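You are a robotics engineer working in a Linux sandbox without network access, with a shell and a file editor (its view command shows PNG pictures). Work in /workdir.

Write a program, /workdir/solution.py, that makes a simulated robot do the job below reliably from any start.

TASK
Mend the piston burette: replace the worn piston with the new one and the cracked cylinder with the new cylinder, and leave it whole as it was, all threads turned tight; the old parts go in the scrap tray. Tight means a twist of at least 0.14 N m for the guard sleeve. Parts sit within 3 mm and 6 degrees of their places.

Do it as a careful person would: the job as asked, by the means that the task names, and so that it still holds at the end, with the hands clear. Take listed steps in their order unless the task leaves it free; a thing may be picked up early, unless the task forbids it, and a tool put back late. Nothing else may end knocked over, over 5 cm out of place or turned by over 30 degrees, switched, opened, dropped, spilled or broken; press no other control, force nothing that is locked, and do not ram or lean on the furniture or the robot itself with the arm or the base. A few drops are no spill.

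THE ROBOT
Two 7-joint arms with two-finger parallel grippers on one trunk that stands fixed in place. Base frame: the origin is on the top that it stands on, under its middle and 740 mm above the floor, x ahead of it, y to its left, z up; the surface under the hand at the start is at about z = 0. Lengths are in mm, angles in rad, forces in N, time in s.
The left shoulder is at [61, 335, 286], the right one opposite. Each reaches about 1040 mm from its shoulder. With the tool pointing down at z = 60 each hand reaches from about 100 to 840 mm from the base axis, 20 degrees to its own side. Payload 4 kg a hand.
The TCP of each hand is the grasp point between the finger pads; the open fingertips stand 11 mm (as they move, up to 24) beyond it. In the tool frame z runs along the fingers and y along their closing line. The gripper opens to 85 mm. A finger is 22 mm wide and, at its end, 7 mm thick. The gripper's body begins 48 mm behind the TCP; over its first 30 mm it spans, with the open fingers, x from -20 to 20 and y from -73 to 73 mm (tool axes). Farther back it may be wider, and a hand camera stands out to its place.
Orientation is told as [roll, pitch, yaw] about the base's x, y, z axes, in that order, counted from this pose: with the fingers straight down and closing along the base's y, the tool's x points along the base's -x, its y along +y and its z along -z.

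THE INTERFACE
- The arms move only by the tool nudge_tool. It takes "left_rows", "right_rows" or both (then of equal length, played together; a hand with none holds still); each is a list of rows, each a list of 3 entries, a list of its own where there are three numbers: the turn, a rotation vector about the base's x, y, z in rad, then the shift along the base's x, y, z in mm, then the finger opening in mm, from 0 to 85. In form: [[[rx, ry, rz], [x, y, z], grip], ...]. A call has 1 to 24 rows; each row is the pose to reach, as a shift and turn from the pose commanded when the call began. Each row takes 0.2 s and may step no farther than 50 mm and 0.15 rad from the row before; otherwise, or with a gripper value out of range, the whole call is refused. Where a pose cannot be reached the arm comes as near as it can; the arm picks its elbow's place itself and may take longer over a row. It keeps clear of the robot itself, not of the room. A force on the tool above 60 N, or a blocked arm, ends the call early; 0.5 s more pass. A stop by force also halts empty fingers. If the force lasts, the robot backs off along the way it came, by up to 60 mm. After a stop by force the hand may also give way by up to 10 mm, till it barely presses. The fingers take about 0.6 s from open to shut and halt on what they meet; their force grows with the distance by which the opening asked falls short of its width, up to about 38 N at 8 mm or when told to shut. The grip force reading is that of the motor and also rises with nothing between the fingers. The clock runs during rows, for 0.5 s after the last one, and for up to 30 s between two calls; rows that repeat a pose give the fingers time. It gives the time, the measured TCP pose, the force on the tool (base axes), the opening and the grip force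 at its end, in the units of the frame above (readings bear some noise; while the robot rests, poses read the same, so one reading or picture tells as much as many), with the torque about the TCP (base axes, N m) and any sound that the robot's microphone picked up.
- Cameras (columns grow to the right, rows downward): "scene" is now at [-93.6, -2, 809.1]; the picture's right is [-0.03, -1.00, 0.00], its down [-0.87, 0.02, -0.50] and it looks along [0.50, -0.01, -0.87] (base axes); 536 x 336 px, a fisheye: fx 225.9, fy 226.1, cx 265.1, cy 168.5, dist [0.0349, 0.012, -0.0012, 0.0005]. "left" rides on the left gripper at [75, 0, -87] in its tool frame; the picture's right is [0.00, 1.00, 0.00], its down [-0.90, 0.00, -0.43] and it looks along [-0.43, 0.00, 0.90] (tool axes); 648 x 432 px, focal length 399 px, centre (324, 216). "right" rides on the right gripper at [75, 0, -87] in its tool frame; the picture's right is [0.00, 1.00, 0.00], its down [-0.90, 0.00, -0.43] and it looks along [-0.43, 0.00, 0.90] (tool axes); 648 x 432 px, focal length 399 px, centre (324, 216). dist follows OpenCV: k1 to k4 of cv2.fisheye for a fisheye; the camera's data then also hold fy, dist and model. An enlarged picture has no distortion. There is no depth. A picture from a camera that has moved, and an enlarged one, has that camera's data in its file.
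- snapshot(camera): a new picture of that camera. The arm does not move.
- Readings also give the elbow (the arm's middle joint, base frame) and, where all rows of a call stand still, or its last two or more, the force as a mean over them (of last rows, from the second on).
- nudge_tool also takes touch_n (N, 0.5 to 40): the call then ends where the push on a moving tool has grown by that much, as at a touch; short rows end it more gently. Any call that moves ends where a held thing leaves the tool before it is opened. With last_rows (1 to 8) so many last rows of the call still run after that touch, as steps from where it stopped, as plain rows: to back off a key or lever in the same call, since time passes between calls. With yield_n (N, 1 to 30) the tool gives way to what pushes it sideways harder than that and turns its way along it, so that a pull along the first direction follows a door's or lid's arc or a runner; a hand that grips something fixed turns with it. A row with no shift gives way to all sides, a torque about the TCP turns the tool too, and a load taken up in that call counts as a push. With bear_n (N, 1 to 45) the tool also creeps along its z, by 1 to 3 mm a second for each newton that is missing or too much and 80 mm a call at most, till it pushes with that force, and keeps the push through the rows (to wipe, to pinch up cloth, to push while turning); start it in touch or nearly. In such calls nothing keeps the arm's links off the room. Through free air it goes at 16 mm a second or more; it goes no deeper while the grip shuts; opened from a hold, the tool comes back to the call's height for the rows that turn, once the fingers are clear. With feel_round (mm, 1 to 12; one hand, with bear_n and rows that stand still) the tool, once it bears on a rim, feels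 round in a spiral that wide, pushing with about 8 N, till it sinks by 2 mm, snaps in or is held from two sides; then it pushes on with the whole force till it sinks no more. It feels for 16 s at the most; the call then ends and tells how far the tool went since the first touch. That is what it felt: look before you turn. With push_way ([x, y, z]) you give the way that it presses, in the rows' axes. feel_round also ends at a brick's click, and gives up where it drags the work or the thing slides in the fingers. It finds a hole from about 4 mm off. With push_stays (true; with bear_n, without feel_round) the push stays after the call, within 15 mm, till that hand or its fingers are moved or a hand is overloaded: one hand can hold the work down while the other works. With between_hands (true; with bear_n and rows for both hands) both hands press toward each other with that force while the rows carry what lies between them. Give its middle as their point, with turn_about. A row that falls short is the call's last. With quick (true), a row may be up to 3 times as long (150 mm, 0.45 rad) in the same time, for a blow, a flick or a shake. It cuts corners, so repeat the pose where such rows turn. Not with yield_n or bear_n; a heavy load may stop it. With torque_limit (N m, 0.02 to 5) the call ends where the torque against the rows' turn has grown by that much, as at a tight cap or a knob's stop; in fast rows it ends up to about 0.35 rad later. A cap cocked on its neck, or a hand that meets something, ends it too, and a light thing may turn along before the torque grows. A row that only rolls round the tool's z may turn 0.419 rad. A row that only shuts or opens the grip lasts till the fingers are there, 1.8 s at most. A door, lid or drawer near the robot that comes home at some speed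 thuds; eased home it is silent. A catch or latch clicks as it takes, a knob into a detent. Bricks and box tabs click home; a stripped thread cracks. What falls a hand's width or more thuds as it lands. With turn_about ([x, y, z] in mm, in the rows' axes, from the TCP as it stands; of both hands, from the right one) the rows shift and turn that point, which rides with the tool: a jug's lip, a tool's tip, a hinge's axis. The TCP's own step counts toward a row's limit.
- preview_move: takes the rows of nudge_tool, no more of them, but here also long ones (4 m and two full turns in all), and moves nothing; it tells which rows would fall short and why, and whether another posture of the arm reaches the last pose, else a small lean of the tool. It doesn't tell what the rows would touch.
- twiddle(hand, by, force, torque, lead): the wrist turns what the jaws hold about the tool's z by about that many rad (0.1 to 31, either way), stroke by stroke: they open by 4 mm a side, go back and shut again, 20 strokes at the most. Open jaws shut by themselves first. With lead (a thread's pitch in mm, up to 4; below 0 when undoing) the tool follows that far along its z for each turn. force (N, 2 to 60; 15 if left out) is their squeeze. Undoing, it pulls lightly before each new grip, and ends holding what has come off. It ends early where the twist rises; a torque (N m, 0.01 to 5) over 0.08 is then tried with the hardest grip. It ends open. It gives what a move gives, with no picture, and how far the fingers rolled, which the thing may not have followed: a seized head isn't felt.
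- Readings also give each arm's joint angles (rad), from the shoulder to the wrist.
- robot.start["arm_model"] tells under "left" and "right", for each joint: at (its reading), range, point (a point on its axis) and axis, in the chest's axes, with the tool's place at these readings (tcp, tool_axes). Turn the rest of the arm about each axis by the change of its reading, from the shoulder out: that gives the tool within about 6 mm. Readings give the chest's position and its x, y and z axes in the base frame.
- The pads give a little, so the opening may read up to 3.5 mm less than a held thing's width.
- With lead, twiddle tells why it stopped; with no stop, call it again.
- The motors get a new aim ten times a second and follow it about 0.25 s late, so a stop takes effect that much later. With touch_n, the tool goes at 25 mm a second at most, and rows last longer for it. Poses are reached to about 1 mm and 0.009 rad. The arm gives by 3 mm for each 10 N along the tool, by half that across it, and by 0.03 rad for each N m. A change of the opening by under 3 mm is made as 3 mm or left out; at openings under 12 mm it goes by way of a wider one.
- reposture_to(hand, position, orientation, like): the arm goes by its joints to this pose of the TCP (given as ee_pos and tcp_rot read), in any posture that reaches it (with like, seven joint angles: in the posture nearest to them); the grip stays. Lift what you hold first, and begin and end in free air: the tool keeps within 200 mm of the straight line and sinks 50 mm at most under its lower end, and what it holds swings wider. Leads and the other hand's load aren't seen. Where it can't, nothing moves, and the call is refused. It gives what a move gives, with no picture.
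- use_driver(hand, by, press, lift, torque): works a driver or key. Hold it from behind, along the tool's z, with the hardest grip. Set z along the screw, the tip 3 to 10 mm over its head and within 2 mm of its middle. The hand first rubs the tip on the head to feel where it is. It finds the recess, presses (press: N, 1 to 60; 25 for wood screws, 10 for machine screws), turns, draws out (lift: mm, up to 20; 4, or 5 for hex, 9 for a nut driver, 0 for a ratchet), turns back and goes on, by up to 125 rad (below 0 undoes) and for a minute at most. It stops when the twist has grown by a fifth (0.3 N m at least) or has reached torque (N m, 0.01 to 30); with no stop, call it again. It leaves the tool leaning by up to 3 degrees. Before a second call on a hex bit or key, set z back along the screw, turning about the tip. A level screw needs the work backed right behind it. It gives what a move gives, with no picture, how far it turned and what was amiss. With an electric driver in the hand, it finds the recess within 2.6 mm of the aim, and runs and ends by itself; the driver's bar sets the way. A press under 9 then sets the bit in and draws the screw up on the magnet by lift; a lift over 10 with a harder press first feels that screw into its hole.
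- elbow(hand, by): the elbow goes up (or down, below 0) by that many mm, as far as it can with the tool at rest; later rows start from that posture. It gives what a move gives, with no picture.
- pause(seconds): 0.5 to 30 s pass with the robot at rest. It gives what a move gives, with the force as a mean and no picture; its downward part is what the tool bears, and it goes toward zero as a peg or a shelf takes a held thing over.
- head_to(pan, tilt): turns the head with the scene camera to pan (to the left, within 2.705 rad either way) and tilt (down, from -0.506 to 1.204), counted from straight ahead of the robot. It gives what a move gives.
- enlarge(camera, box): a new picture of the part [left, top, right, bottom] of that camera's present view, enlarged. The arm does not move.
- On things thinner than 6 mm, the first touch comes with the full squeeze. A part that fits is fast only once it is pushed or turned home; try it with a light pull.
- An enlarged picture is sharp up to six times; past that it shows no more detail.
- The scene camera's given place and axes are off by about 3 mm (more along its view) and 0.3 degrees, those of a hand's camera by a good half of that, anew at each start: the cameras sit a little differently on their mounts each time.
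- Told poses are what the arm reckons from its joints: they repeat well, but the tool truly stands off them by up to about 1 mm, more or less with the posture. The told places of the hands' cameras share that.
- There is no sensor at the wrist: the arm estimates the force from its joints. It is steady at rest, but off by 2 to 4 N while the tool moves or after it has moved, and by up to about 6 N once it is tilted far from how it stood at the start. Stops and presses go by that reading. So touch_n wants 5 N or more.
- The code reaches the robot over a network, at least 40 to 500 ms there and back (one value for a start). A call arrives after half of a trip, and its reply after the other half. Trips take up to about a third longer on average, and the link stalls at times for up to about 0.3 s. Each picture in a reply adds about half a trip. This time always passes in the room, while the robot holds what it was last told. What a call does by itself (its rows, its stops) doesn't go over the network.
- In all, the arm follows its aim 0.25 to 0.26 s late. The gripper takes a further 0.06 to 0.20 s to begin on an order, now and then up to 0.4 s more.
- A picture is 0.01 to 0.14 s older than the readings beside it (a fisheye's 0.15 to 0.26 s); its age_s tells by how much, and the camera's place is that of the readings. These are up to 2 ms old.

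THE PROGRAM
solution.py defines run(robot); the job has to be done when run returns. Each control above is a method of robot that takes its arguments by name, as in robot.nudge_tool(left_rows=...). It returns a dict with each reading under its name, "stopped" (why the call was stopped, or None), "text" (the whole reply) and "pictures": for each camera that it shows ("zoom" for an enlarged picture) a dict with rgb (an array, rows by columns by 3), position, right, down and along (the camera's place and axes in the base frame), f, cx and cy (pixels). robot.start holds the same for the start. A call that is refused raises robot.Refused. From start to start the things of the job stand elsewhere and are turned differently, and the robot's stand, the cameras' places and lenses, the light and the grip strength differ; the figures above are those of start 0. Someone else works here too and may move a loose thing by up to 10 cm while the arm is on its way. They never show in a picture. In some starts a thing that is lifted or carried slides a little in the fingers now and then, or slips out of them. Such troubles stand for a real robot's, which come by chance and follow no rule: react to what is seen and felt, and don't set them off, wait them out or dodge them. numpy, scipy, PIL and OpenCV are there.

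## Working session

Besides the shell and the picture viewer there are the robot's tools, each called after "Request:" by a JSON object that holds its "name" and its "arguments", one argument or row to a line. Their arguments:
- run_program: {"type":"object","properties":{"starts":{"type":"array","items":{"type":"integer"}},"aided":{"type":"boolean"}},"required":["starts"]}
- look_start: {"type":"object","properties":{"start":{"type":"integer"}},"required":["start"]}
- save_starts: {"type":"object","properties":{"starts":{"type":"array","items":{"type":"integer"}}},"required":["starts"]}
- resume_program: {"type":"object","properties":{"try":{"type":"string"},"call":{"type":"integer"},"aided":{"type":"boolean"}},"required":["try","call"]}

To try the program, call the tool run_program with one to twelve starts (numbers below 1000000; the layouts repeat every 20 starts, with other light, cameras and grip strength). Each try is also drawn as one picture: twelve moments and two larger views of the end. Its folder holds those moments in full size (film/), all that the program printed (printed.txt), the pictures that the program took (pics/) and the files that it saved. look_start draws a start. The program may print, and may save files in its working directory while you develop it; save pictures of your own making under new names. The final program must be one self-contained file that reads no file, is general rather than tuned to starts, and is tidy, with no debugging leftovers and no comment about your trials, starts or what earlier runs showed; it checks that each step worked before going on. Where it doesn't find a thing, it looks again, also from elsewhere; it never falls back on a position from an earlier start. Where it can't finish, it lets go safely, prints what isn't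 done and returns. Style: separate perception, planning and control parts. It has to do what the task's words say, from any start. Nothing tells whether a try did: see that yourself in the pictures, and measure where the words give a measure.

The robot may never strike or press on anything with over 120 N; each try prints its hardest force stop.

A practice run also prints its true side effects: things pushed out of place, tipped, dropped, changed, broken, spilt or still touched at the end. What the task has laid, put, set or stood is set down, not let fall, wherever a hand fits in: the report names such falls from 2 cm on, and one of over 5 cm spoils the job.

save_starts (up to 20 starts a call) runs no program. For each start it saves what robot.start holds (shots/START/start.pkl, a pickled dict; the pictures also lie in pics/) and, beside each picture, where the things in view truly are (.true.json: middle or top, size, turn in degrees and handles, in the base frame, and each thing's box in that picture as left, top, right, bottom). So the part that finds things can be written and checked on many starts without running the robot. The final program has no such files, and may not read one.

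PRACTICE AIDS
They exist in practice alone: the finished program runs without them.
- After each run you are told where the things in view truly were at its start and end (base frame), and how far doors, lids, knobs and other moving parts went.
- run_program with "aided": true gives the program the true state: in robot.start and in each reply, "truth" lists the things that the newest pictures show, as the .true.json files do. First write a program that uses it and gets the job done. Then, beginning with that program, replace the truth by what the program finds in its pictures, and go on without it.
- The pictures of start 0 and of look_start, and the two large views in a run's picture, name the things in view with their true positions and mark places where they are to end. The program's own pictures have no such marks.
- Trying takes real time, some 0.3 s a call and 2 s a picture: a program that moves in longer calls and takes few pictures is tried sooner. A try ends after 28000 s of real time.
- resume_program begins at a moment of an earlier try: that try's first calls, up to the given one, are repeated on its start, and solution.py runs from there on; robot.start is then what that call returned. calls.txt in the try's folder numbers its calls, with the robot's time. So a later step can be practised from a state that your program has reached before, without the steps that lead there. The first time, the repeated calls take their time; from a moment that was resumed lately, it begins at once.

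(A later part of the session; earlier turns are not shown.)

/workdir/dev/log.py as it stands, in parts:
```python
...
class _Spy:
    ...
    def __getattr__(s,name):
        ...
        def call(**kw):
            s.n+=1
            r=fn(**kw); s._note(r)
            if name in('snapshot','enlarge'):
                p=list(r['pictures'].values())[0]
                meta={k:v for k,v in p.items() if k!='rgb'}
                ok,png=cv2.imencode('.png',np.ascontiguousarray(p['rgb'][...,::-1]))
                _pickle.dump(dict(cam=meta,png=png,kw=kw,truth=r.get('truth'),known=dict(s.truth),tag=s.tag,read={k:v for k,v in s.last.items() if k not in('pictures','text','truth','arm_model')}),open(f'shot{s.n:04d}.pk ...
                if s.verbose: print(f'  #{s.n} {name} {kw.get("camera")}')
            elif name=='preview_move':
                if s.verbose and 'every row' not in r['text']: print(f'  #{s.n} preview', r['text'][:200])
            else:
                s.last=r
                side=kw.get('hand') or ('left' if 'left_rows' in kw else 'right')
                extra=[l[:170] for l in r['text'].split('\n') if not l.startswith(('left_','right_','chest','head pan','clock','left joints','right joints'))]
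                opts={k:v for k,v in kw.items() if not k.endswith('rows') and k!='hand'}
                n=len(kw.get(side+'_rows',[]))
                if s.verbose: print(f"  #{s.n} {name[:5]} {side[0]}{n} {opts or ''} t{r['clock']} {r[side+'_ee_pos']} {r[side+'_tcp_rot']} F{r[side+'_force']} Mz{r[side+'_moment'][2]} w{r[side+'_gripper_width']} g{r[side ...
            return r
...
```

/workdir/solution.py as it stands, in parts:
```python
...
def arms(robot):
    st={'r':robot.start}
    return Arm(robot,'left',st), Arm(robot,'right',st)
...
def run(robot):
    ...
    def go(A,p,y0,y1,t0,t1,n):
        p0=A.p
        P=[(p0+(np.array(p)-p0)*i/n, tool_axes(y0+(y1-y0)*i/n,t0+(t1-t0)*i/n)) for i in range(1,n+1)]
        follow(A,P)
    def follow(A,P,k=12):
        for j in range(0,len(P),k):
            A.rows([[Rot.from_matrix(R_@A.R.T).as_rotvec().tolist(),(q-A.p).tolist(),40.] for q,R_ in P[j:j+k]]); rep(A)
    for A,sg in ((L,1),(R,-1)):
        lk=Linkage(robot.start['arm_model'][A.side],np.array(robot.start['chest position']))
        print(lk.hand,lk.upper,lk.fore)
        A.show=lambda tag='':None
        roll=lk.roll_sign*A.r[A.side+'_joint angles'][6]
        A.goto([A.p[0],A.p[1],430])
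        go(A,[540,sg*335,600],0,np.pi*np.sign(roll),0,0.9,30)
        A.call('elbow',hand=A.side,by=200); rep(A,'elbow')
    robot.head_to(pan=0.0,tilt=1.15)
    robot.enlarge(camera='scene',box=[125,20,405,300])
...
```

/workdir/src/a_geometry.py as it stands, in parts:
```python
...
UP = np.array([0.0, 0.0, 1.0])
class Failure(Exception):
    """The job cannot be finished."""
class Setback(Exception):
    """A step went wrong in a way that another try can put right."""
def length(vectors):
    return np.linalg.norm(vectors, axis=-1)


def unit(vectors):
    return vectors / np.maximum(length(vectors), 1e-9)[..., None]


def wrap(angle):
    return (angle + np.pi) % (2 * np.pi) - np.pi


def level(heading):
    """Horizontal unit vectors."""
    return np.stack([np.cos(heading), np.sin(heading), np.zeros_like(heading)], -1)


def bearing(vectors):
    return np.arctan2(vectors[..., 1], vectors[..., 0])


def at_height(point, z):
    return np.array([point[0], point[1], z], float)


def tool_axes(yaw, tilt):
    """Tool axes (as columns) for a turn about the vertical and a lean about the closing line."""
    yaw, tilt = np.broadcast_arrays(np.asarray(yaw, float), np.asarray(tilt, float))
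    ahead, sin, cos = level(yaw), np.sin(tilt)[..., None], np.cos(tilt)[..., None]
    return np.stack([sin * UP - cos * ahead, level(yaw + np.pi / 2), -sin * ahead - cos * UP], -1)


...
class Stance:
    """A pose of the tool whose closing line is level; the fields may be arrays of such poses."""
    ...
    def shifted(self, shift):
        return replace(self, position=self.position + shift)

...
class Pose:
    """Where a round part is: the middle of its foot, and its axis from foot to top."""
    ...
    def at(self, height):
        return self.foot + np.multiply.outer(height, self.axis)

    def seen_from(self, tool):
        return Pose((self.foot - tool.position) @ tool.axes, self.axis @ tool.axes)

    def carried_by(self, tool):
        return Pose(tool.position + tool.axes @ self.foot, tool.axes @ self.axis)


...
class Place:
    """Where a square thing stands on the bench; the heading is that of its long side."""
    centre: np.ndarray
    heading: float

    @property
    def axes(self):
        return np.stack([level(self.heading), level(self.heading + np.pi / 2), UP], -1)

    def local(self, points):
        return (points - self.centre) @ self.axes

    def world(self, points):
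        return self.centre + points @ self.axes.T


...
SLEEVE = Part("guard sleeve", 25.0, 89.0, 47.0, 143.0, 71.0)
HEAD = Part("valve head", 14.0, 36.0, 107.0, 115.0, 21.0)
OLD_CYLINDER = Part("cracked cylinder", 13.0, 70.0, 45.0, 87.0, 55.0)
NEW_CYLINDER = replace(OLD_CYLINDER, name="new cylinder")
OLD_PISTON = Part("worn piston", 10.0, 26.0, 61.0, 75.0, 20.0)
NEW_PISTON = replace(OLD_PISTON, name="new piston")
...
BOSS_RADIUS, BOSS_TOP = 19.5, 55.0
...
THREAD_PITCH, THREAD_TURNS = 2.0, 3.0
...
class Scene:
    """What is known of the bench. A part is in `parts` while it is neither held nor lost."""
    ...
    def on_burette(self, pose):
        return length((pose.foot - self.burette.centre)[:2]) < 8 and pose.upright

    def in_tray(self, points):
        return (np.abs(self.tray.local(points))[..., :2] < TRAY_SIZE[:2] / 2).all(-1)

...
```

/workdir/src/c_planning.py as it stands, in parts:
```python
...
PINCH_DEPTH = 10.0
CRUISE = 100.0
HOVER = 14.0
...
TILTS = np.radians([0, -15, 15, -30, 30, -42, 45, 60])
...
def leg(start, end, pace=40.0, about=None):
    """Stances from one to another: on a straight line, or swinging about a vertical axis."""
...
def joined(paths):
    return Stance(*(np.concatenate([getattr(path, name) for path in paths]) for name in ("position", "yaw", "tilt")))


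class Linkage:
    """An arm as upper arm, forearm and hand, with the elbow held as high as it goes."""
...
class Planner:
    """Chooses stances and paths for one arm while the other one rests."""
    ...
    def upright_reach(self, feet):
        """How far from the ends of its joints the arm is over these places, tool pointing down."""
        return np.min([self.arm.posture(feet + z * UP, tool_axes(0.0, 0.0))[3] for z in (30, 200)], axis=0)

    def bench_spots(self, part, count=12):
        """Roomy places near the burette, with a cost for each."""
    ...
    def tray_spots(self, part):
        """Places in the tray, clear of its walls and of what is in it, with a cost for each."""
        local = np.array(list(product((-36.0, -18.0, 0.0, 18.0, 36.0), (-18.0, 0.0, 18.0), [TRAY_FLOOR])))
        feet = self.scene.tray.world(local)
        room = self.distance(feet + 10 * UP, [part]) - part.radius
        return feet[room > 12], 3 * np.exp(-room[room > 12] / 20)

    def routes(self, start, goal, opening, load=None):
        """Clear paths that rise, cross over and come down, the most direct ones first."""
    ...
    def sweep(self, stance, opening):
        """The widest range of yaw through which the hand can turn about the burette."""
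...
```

```bash
cd /workdir; cat > src/d_control.py <<'E'
# ======================================================================================
# Control
# ======================================================================================

ROWS_PER_CALL = 24
SQUEEZE = 8.0


class Body:
    """The robot together with its latest readings."""

    def __init__(self, robot):
        self.robot, self.reading = robot, robot.start

    def do(self, control, **arguments):
        try:
            self.reading = getattr(self.robot, control)(**arguments)
        except self.robot.Refused as refusal:
            raise Setback(f"{control} was refused: {refusal}") from None
        return self.reading


class Hand:
    """Moves one hand, and knows what it holds."""

    def __init__(self, body, side):
        self.body, self.side = body, side
        self.opening = min(self.width, 85.0)
        self.part = None
        self.hold = None

    def _read(self, name):
        return np.array(self.body.reading[f"{self.side}_{name}"], float)

    @property
    def position(self):
        return self._read("ee_pos")

    @property
    def axes(self):
        return Rotation.from_euler("xyz", self._read("tcp_rot")).as_matrix() @ tool_axes(0.0, 0.0)

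    @property
    def width(self):
        return float(self._read("gripper_width"))

    @property
    def twist(self):
        return self._read("moment")[2]

    @property
    def joints(self):
        return self._read("joint angles")

    @property
    def stance(self):
        _, closing, along = self.axes.T
        yaw = bearing(closing) - np.pi / 2
        return Stance(self.position, yaw, np.arctan2(-along @ level(yaw), -along[2]))

    @property
    def load(self):
        return None if self.part is None else (self.part, self.hold)

    @property
    def foot_height(self):
        return self.hold.carried_by(self).foot[2]

    def _rows(self, path):
        """Rows for a path, with turns that run on smoothly past half a circle."""
        rows, last = [], np.zeros(3)
        turns = Rotation.from_matrix(path.axes @ self.axes.T).as_rotvec()
        for turn, shift in zip(turns, path.position - self.position):
            last = min((turn, turn - 2 * np.pi * unit(turn)), key=lambda option: length(option - last))
            rows.append([last.tolist(), shift.tolist(), self.opening])
        return rows

    def _send(self, rows, **options):
        """Plays rows and tells whether something stopped them."""
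        reply = self.body.do("nudge_tool", **{f"{self.side}_rows": rows}, **options)
        if self.part is not None and self.width < 2 * self.part.radius - SQUEEZE + 2.5:
            lost, self.part = self.part, None
            raise Setback(f"the {lost.name} has left the fingers")
        return reply["stopped"] is not None

    def can_follow(self, path):
        picks = np.unique(np.linspace(0, len(path.yaw) - 1, ROWS_PER_CALL).round().astype(int))
        try:
            reply = self.body.robot.preview_move(**{f"{self.side}_rows": self._rows(path[picks])})
        except self.body.robot.Refused:
            return False
        return "fall short" not in reply["text"]

    def follow(self, path):
        count = len(path.yaw)
        for picks in np.array_split(np.arange(count), -(-count // ROWS_PER_CALL)):
            if self._send(self._rows(path[picks])):
                raise Setback(f"the {self.side} hand was stopped on its way")
            if length(path.position[picks[-1]] - self.position) > 6:
                raise Setback(f"the {self.side} hand fell short")

    def move(self, goal, pace=40.0, within=np.inf):
        """Goes straight to a stance nearby, and corrects itself until it is that close to it."""
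        for _ in range(4):
            start = self.stance
            self.follow(leg(start, replace(goal, yaw=start.yaw + wrap(goal.yaw - start.yaw)), pace))
            lean = length(Rotation.from_matrix(goal.axes @ self.axes.T).as_rotvec()[:2])
            if length((goal.position - self.position)[:2]) + 40 * lean < within:
                break

    def feel(self, rise, step, force):
        """Goes straight up or down until it meets that force; tells whether it did."""
        count = int(np.ceil(abs(rise) / step))
        for calls in np.array_split(np.arange(count), -(-count // ROWS_PER_CALL)):
            rows = [[[0, 0, 0], [0, 0, rise * (row + 1) / count], self.opening] for row in range(len(calls))]
            if self._send(rows, touch_n=force):
                return True
        return False

    def screw(self, angle, **options):
        """Turns about the vertical along the thread; returns how far the hand went."""
        count, went = int(np.ceil(abs(angle) / 0.145)), 0.0
        for calls in np.array_split(np.arange(count), -(-count // 20)):
            turns = angle * np.arange(1, len(calls) + 1) / count
            before = self.stance.yaw
            rows = [[[0, 0, turn], [0, 0, THREAD_PITCH * turn / (2 * np.pi)], self.opening] for turn in turns]
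            stopped = self._send(rows, **options)
            went += wrap(self.stance.yaw - before)
            if stopped:
                break
        return went

    def set_fingers(self, opening):
        self.opening = float(opening)
        self._send(2 * [[[0, 0, 0], [0, 0, 0], self.opening]])

    def grip(self, part, pose):
        """Shuts the fingers on a part, which that centres between them."""
        self.set_fingers(2 * part.radius - SQUEEZE)
        if abs(self.width - 2 * part.radius + 1) > 4:
            self.set_fingers(part.opening)
            raise Setback(f"the fingers did not shut on the {part.name}")
        seen = pose.seen_from(self)
        self.part, self.hold = part, Pose(seen.foot * [1, 0, 1], unit(seen.axis * [1, 0, 1]))

    def release(self):
        """Opens the fingers and returns where that leaves the part."""
        part, pose = self.part, self.hold.carried_by(self)
        self.part = None
        self.set_fingers(part.opening)
        return pose


E
cat > src/e_job.py <<'E'
# ======================================================================================
# The job
# ======================================================================================

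BENCH, TRAY, BURETTE = "on the bench", "in the scrap tray", "on the burette"
TRIES = 10
PROBES = np.vstack([np.zeros((2, 3)), 1.3 * level(np.arange(6) * np.pi / 3), 2.5 * level(np.arange(8) * np.pi / 4)])
TIGHT = 0.28


class Job:
    """Takes the burette apart and builds it up again, checking every step."""

    def __init__(self, robot):
        self.body = Body(robot)
        self.hands = [Hand(self.body, side) for side in ("left", "right")]
        chest = np.array(robot.start["chest position"])
        self.arms = {hand: Linkage(robot.start["arm_model"][hand.side], chest) for hand in self.hands}
        self.eyes = Eyes(robot, self.hands)
        self.scene, self.planners, self.main, self.busy = None, {}, None, None
        self.steps = [
            ("find the burette and its parts", self.survey),
            ("take off the guard sleeve", lambda: self.bring(SLEEVE, BENCH)),
            ("take off the valve head", lambda: self.bring(HEAD, BENCH)),
            ("scrap the cracked cylinder", lambda: self.bring(OLD_CYLINDER, TRAY)),
            ("scrap the worn piston", lambda: self.bring(OLD_PISTON, TRAY)),
            ("fit the new piston", lambda: self.bring(NEW_PISTON, BURETTE)),
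            ("fit the new cylinder", lambda: self.bring(NEW_CYLINDER, BURETTE)),
            ("put the valve head back", lambda: self.bring(HEAD, BURETTE)),
            ("put the guard sleeve back", lambda: self.bring(SLEEVE, BURETTE)),
            ("turn the guard sleeve tight", self.tighten),
            ("take the hands away", self.rest),
        ]
        self.screwed_on = True

    # ---------------------------------------------------------------- getting about

    def first_rest(self, hand):
        """Lifts a hand from where it starts, unwinding its wrist, without knowing the bench."""
        arm, start = self.arms[hand], hand.stance
        raised = replace(start, position=at_height(start.position, max(start.position[2], 400)))
        turn = arm.roll_sign * hand.joints[6] - wrap(bearing(start.position - arm.shoulder))
        turn += wrap(arm.rest.yaw - start.yaw - turn)
        hand.follow(joined([leg(start, raised), leg(raised, replace(arm.rest, yaw=start.yaw + turn))]))

    def travel(self, hand, goals, onward=None):
        """Takes a hand to the first of these stances that it can get to, and returns its number."""
        if self.busy not in (None, hand):
            self.rest()
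        for number, goal in enumerate(goals):
            for path in islice(self.planners[hand].routes(hand.stance, goal, hand.opening, hand.load), 3):
                end = path[-1]
                whole = path if onward is None else joined([path, leg(end, end.shifted(onward[number]))])
                if hand.can_follow(whole):
                    self.busy = hand
                    hand.follow(path)
                    return number
        raise Setback(f"no clear way for the {hand.side} hand")

    def rest(self):
        if self.busy is not None:
            self.travel(self.busy, [self.arms[self.busy].rest])
            self.busy = None

    # ---------------------------------------------------------------- looking

    def survey(self):
        for hand in self.hands:
            self.first_rest(hand)
        self.scene = self.eyes.survey()
        for hand, other in (self.hands, self.hands[::-1]):
            self.planners[hand] = Planner(self.scene, self.arms[hand], self.arms[other])
        for part in (SLEEVE, HEAD, OLD_CYLINDER, OLD_PISTON):
            self.scene.parts[part] = self.scene.seat(part)
        self.main = max(self.hands, key=lambda hand: self.planners[hand].upright_reach(self.scene.burette.centre))
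        self.find_axis()

    def find_axis(self):
        """Looks at the sleeve from all round, which tells its axis and how the camera sits."""
        hand, views = self.main, []
        over = Stance(self.scene.seat(SLEEVE).at(SLEEVE.pinch + PINCH_DEPTH), 0.0)
        low, high = self.planners[hand].sweep(over, SLEEVE.opening)
        for yaw, rise in zip(np.linspace(high, low, 4), (110, 45, 110, 45)):
            self.travel(hand, [replace(over.shifted(rise * UP), yaw=yaw)])
            views.append(self.eyes.view(hand, SLEEVE, self.scene.seat(SLEEVE), 15))
        self.scene.burette = replace(self.scene.burette, centre=self.eyes.calibrate(hand, views, self.scene))
        for part in (SLEEVE, HEAD, OLD_CYLINDER, OLD_PISTON):
            self.scene.parts[part] = self.scene.seat(part)

    def look(self, hand, part, reach):
        """Looks for a part near where it is thought to be; tells how far off it was."""
        guess = self.scene.parts.pop(part)
        pose = self.eyes.sight(hand, part, guess, reach, self.scene)
        if pose is None:
            raise Setback(f"the {part.name} is not where it was")
        self.scene.parts[part] = pose
        return length(pose.at(part.pinch) - guess.at(part.pinch))

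    def search(self, part):
        self.rest()
        pose = self.eyes.search(part, self.scene)
        if pose is None:
            raise Failure(f"the {part.name} is nowhere to be seen")
        self.scene.parts[part] = pose

    # ---------------------------------------------------------------- moving parts

    def whereabouts(self, part):
        pose = self.scene.parts[part]
        if self.scene.on_burette(pose):
            return BURETTE
        return TRAY if self.scene.in_tray(pose.at(part.height / 2)) else BENCH

    def spots(self, part, goal):
        planner = self.planners[self.main]
        if goal == BURETTE:
            return self.scene.seat(part).foot[None], np.zeros(1)
        return planner.tray_spots(part) if goal == TRAY else planner.bench_spots(part)

    def bring(self, part, goal):
        for _ in range(TRIES):
            try:
                if part not in self.scene.parts:
                    self.search(part)
                if self.whereabouts(part) == goal:
                    return
                hand, stop = self.pick(part, goal)
                self.put(hand, part, stop)
            except Setback as setback:
                print(f"Trying again: {setback}.")
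                self.back_off()
        raise Failure(f"the {part.name} could not be brought to rest {goal}")

    def options(self, part, goal):
        """Ways to get a part to its goal, or else to a better place on the bench."""
        pose = self.scene.parts[part]
        other = self.hands[1 - self.hands.index(self.main)]
        direct = [(self.main, goal, TILTS[:1])] if goal == BURETTE else [(self.main, goal, TILTS), (other, goal, TILTS)]
        for hand, stop, tilts in direct + [(self.main, BENCH, TILTS), (other, BENCH, TILTS)]:
            planner = self.planners[hand]
            feet, _ = self.spots(part, stop)
            for tilt in tilts if len(feet) else ():
                grasps = planner.grasps(part, pose, tilt)
                if grasps and planner.settings(part, pose.seen_from(grasps[0]), feet):
                    yield hand, stop, grasps

    def pick(self, part, goal):
        for hand, stop, grasps in self.options(part, goal):
            pose = self.scene.parts[part]
            rise = self.planners[hand].rise(part, pose)
            choices = list(product(grasps[:6:2], {max(rise, CRUISE), rise}))
            choices.sort(key=lambda choice: -choice[1])
            hand.opening = part.opening
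            try:
                number = self.travel(hand, [grasp.shifted(lift * UP) for grasp, lift in choices],
                                     [-lift * UP for _, lift in choices])
            except Setback:
                continue
            self.take(hand, part, choices[number][0], rise)
            return hand, stop
        raise Failure(f"no hand can get at the {part.name}")

    def take(self, hand, part, grasp, rise):
        """From above a part: looks, closes in, grips it and lifts it."""
        planned = self.scene.parts[part]
        for reach, lift in ((110, rise), (12, 0)):
            self.look(hand, part, reach)
            pose = self.scene.parts[part]
            shift = pose.at(part.pinch) - planned.at(part.pinch)
            if length(shift) > 15 or pose.axis @ planned.axis < 0.99:
                raise Setback(f"the {part.name} is not quite where it was")
            hand.move(grasp.shifted(shift + lift * UP), pace=25 if lift else 10, within=np.inf if lift else 0.8)
        if part == SLEEVE and self.screwed_on:
            self.unscrew(hand)
        else:
            hand.grip(part, pose)
        del self.scene.parts[part]
        if self.scene.on_burette(pose):
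            if hand.feel(14, 2.0, 40):
                hand.feel(30, 2.0, 40)
        hand.move(replace(hand.stance, position=grasp.position + shift + rise * UP, tilt=grasp.tilt), pace=20)
        self.check_hold(hand)

    def check_hold(self, hand):
        hold = self.eyes.grip(hand)
        if hold is None:
            raise Setback(f"the {hand.part.name} cannot be made out in the fingers")
        hand.hold = hold

    def put(self, hand, part, stop):
        planner = self.planners[hand]
        feet, costs = self.spots(part, stop)
        settings = planner.settings(part, hand.hold, feet, costs)[:12:3] if len(feet) else []
        rise = planner.rise(part, Pose(feet[0]))
        number = self.travel(hand, [setting.shifted(rise * UP) for setting in settings], len(settings) * [-rise * UP])
        foot = hand.hold.carried_by(settings[number]).foot
        if stop == BURETTE:
            self.fit(hand, part, settings[number].yaw)
        else:
            self.aim(hand, foot + 8 * UP, settings[number].yaw, within=2.0)
            self.lower(hand, foot[2])
        self.scene.parts[part] = Pose(at_height(hand.release().foot, foot[2]))
        hand.move(hand.stance.shifted(planner.rise(part, Pose(foot * [0, 0, 1])) * UP), pace=20)
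        self.look(hand, part, 12)

    def aim(self, hand, foot, yaw, within):
        """Brings the held part upright with its foot at that place."""
        self.check_hold(hand)
        tilt = np.arctan2(hand.hold.axis[0], -hand.hold.axis[2])
        hand.move(Stance(foot - tool_axes(yaw, tilt) @ hand.hold.foot, yaw, tilt), pace=10, within=within)

    def lower(self, hand, height, force=8):
        """Lowers the held part until it rests; tells whether that is at the given height."""
        for _ in range(3):
            if hand.foot_height > height + 14:
                hand.feel(height + 8 - hand.foot_height, 4.0, force + 4)
            hand.feel(min(height - hand.foot_height, 0) - 4 - 0.3 * force, 1.2, force)
            if hand.foot_height < height + 2.0:
                return True
        return False

    def fit(self, hand, part, yaw):
        """Threads the held part onto the burette, feeling for the way in, and presses it home."""
        for probe in PROBES:
            self.aim(hand, at_height(self.scene.burette.centre, part.mouth + 4) + probe, yaw, within=0.6)
            hand.feel(-10, 1.0, 7)
            if hand.foot_height < part.mouth - 4:
                break
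            hand.move(hand.stance.shifted(6 * UP))
        else:
            raise Setback(f"the {part.name} does not go on")
        if part == NEW_CYLINDER:
            hand.feel(BOSS_TOP + 1 - hand.foot_height, 3.0, 15)
            home = self.lower(hand, part.seat, 36)
        else:
            home = self.lower(hand, part.seat + (THREAD_PITCH * THREAD_TURNS if part == SLEEVE else 0))
        if not home:
            raise Setback(f"the {part.name} does not go home")

    def back_off(self):
        """After a setback: stands down what is held, and takes the fingers clear."""
        hand = self.busy
        if hand is None:
            return
        if hand.part is not None:
            hand.move(hand.stance.shifted(max(hand.part.mouth + HOVER - hand.foot_height, 0) * UP), pace=15)
            self.put(hand, hand.part, BENCH)
        elif hand.position[2] < 200:
            hand.move(hand.stance.shifted(50 * UP), pace=20)

    # ---------------------------------------------------------------- the thread

    def regrip(self, hand, pose, yaw):
        """Winds the open hand back to that yaw and takes the sleeve anew."""
        if hand.part is not None:
            hand.release()
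        start, arm = hand.stance, self.arms[hand]
        outward = bearing(start.position - arm.shoulder) + np.pi
        start = replace(start, yaw=outward + wrap(start.yaw - outward))
        goal = Stance(pose.at(SLEEVE.pinch + PINCH_DEPTH), yaw)
        hand.follow(leg(start, goal, 10))
        hand.move(goal, within=0.6)
        hand.grip(SLEEVE, pose)

    def unscrew(self, hand):
        """Turns the sleeve until a light pull lifts it off; it stays in the hand."""
        seat = self.scene.seat(SLEEVE)
        low, high = self.planners[hand].sweep(hand.stance, SLEEVE.opening)
        turns = 0.0
        while turns < 2 * THREAD_TURNS:
            self.regrip(hand, Pose(seat.at(THREAD_PITCH * min(turns, THREAD_TURNS))), low)
            turns += hand.screw(min(high - low, max(2 * np.pi * (THREAD_TURNS - turns) + 0.6, 2.0))) / (2 * np.pi)
            if turns > THREAD_TURNS and not hand.feel(10, 1.0, 9):
                self.screwed_on = False
                return
        raise Failure("the guard sleeve does not come off")

    def tighten(self):
        """Runs the sleeve down, then turns it in small steps until it bears enough twist."""
        hand, seat = self.main, self.scene.seat(SLEEVE)
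        over = Stance(seat.at(SLEEVE.pinch + PINCH_DEPTH), 0.0)
        low, high = self.planners[hand].sweep(over, SLEEVE.opening)
        self.travel(hand, [replace(hand.stance.shifted(0 * UP), yaw=high)])
        left, room = 2 * np.pi * THREAD_TURNS, 0.0
        while left > -4 * np.pi:
            if room < 0.1 or room < left + 0.8 < high - low:
                self.regrip(hand, Pose(seat.at(THREAD_PITCH * max(left, 0) / (2 * np.pi))), high)
                room = high - low
            went = hand.screw(-np.clip(left - 0.3, 0.05, room), torque_limit=0.8)
            left, room = left + went, room + went
            if left < 0.4 and hand.twist > TIGHT + 0.15:
                wound = hand.twist
                pose = hand.release()
                if wound - hand.twist > TIGHT:
                    hand.move(hand.stance.shifted(50 * UP), pace=20)
                    self.look(hand, SLEEVE, 12)
                    return
                hand.grip(SLEEVE, pose)
        raise Failure("the guard sleeve does not get tight")


def run(robot):
    job = Job(robot)
    for number, (_, step) in enumerate(job.steps):
        try:
            step()
        except (Failure, Setback) as trouble:
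            print(f"Stopped: {trouble}. Not done: {'; '.join(name for name, _ in job.steps[number:])}.")
            return
    print("The burette is mended.")
E
cat > dev/truth_eyes.py <<'E'
# ---- development-only stand-in for perception
class Eyes:
    def __init__(s, robot, hands):
        s.robot=robot; s.mount={}
        for h in hands:
            p=robot.start['pictures'][h.side]
            s.mount[h]=((p['position']-h.position)@h.axes, h.axes.T@np.stack([p['right'],p['down'],p['along']],1), p['f'])
    def T(s,name): return s.robot.truth.get(name)
    def survey(s):
        s.robot.head_to(pan=0.0,tilt=1.15); s.robot.tag='survey'
        s.robot.enlarge(camera='scene',box=[125,20,405,300])
        L=LAYOUTS[min(LAYOUTS,key=lambda k:sum(np.abs(np.array(LAYOUTS[k][n]['p'])-s.T(n)['centre']).sum() for n in LAYOUTS[k] if s.T(n)))]
        def pl(n):
            t=s.T(n)
            if t is None: return Place(np.array([800,-32,0.]),0.0)
            return Place(at_height(t['centre'],0),np.radians(t['yaw']))
        sc=Scene(pl('guard sleeve'),pl('scrap tray'),pl('burette leaflet'))
        for p in (NEW_PISTON,NEW_CYLINDER): sc.parts[p]=Pose(at_height(L[p.name]['p'],0))
        return sc
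    def pose(s,part,t):
        if t['tilt']>12: print('TILTED',t); raise Failure('tilted')
        return Pose(at_height(t['centre'],t['foot_top_z'][0]))
    def view(s,hand,part,guess,reach,tag='view'):
        pos,ax,f=s.mount[hand]
        m=guess.seen_from(hand)
        q=(m.at(np.array([0,part.height]))-pos)@ax
        uv=q[:,:2]/q[:,2:]*f+[324,216]; r=(part.radius+reach)*f/q[:,2:]
        lo,hi=(uv-r).min(0),(uv+r).max(0)
        h=np.clip(max(hi[1]-lo[1],(hi[0]-lo[0])/1.5)/2,40,216); half=np.array([1.5*h,h])
        c=np.clip((lo+hi)/2,half,np.array([648,432])-half)
        s.robot.tag=dict(kind=tag,part=part.name,foot=guess.foot,axis=guess.axis,reach=reach,side=hand.side,held=hand.part and hand.part.name)
        return s.robot.enlarge(camera=hand.side,box=[int(round(v)) for v in np.r_[c-half,c+half]])
    def calibrate(s,hand,views,scene): return scene.burette.centre
    def sight(s,hand,part,guess,reach,scene):
        r=s.view(hand,part,guess,reach,'sight')
        t=[t for t in r['truth'] if t['name']==part.name]
        if not t: print('   (no truth for',part.name,')'); return guess
        return s.pose(part,t[0])
    def grip(s,hand):
        g=hand.hold.carried_by(hand)
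        r=s.view(hand,hand.part,g,8,'grip')
        t=[t for t in r['truth'] if t['name']==hand.part.name]
        if not t: print('   (no truth for',hand.part.name,')'); return hand.hold
        d=np.array(t[0]['centre'])-g.at(hand.part.height/2)
        if length(d)>1.6 or t[0]['tilt']>1: print('   SLID',hand.part.name,(d@hand.axes).round(1),t[0]['tilt'])
        if length(d)>1.6: return Pose(hand.hold.foot+(d@hand.axes)*[1,0,1],hand.hold.axis)
        return hand.hold
    def search(s,part,scene):
        s.robot.tag='search'; r=s.robot.enlarge(camera='scene',box=[125,20,405,300])
        t=s.T(part.name); print('SEARCH',t)
        return s.pose(part,t)
E
cat > dev/wrap.py <<'E'

_run=run
def run(robot):
    import time
    t=time.process_time(); spy=_Spy(robot,True)
    import sys, io
    class Tee:
        def __init__(s): s.f=open('log.txt','w'); s.o=sys.stdout
        def write(s,x): s.f.write(x); s.f.flush()
        def flush(s): pass
    tee=Tee(); sys.stdout=tee
    try: _run(spy)
    finally:
        sys.stdout=tee.o
        L=[l.rstrip() for l in open('log.txt') if not l.startswith('  ')or 'SLID' in l]
        print('\n'.join(l[:150] for l in L[-8:]), 'cpu %.0f'%(time.process_time()-t))
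E
cat > dev/build.sh <<'E'
#!/bin/bash
cd /workdir
case $1 in
 truth) (cat src/a_geometry.py; python3 -c "import json;print('LAYOUTS=',json.load(open('dev/layouts.json')))"; cat dev/truth_eyes.py src/c_planning.py src/d_control.py src/e_job.py dev/log.py dev/wrap.py) > solution.py;;
 dev) cat src/a_geometry.py src/b_perception.py src/c_planning.py src/d_control.py src/e_job.py dev/log.py dev/wrap.py $2 > solution.py;;
 final) cat src/a_geometry.py src/b_perception.py src/c_planning.py src/d_control.py src/e_job.py > solution.py;;
esac
python3 -m py_compile solution.py && wc -l solution.py
E
chmod +x dev/build.sh; dev/build.sh truth; cat shots/0/pics/*left.true.json | head -5; grep -h "truly\|cylinder" runs/009_start0/printed.txt | head -5
```

```text
1016 solution.py
{"time_s": 0.0, "things": [{"name": "new cylinder", "centre": [246.0, 267.0, 35.0], "size": [26.0, 26.0, 70.0], "yaw": 38.0, "tilt": 0, "foot_top_z": [0.0, 70.0]}, {"name": "guard sleeve", "centre": [208.0, 0.0, 92.0], "size": [50.0, 50.0, 89.0], "yaw": -90.0, "tilt": 0, "foot_top_z": [47.0, 136.0]}, {"name": "scrap", "top": [218.0, -250.0, 4.0], "size": [144.0, 114.0], "yaw": -90.0}, {"name": "burette leaflet", "centre": [455.0, -45.0, 133.0], "size": [420.0, 193.0, 265.0], "yaw": -90.0, "tilt": 0, "foot_top_z": [0.0, 265.0], "box": [0, 5, 482, 383]}, {"name": "scrap tray", "centre": [218.0, -250.0, 14.0], "size": [150.0, 120.0, 28.0], "yaw": -90.0, "tilt": 0, "foot_top_z": [0.0, 28.0]}]}     cracked cylinder [208.0, 0.0, 80.0] -90.0 0 [45.0, 115.0]
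     cracked cylinder [208.0, 0.0, 144.0] -90.0 0 [109.0, 179.0]
     cracked cylinder [218.0, -220.0, 39.0] -90.0 0 [4.0, 74.0]
     cracked cylinder [218.0, -220.0, 39.0] -90.0 0 [4.0, 74.0]
```

Request:
{"name": "run_program", "arguments": {
  "starts": [20],
  "aided": true
}}

```text
start 20: the program ran to its end; ended at 492 s after 274 calls; force stops 0; side effects: none; picture: runs/022_start20/film.png
truly, at the start (base frame, mm): new piston middle [307.0, -88.0, 13.0], turned -18.0 degrees; new cylinder middle [246.0, 267.0, 35.0], turned 38.0 degrees; guard sleeve middle [208.0, 0.0, 92.0], turned -90.0 degrees; scrap top [218.0, -250.0, 4.0], turned -90.0 degrees; burette leaflet middle [455.0, -45.0, 133.0], turned -90.0 degrees; scrap tray middle [218.0, -250.0, 14.0], turned -90.0 degrees
truly, at the end (base frame, mm): valve head middle [208.0, -1.0, 125.0], turned -100.0 degrees; guard sleeve middle [208.0, 0.0, 92.0], turned 148.0 degrees; cracked cylinder middle [218.0, -250.0, 39.0], turned -60.0 degrees; scrap top [218.0, -250.0, 4.0], turned -90.0 degrees
Trying again: the left hand fell short.
The burette is mended. cpu 4
```

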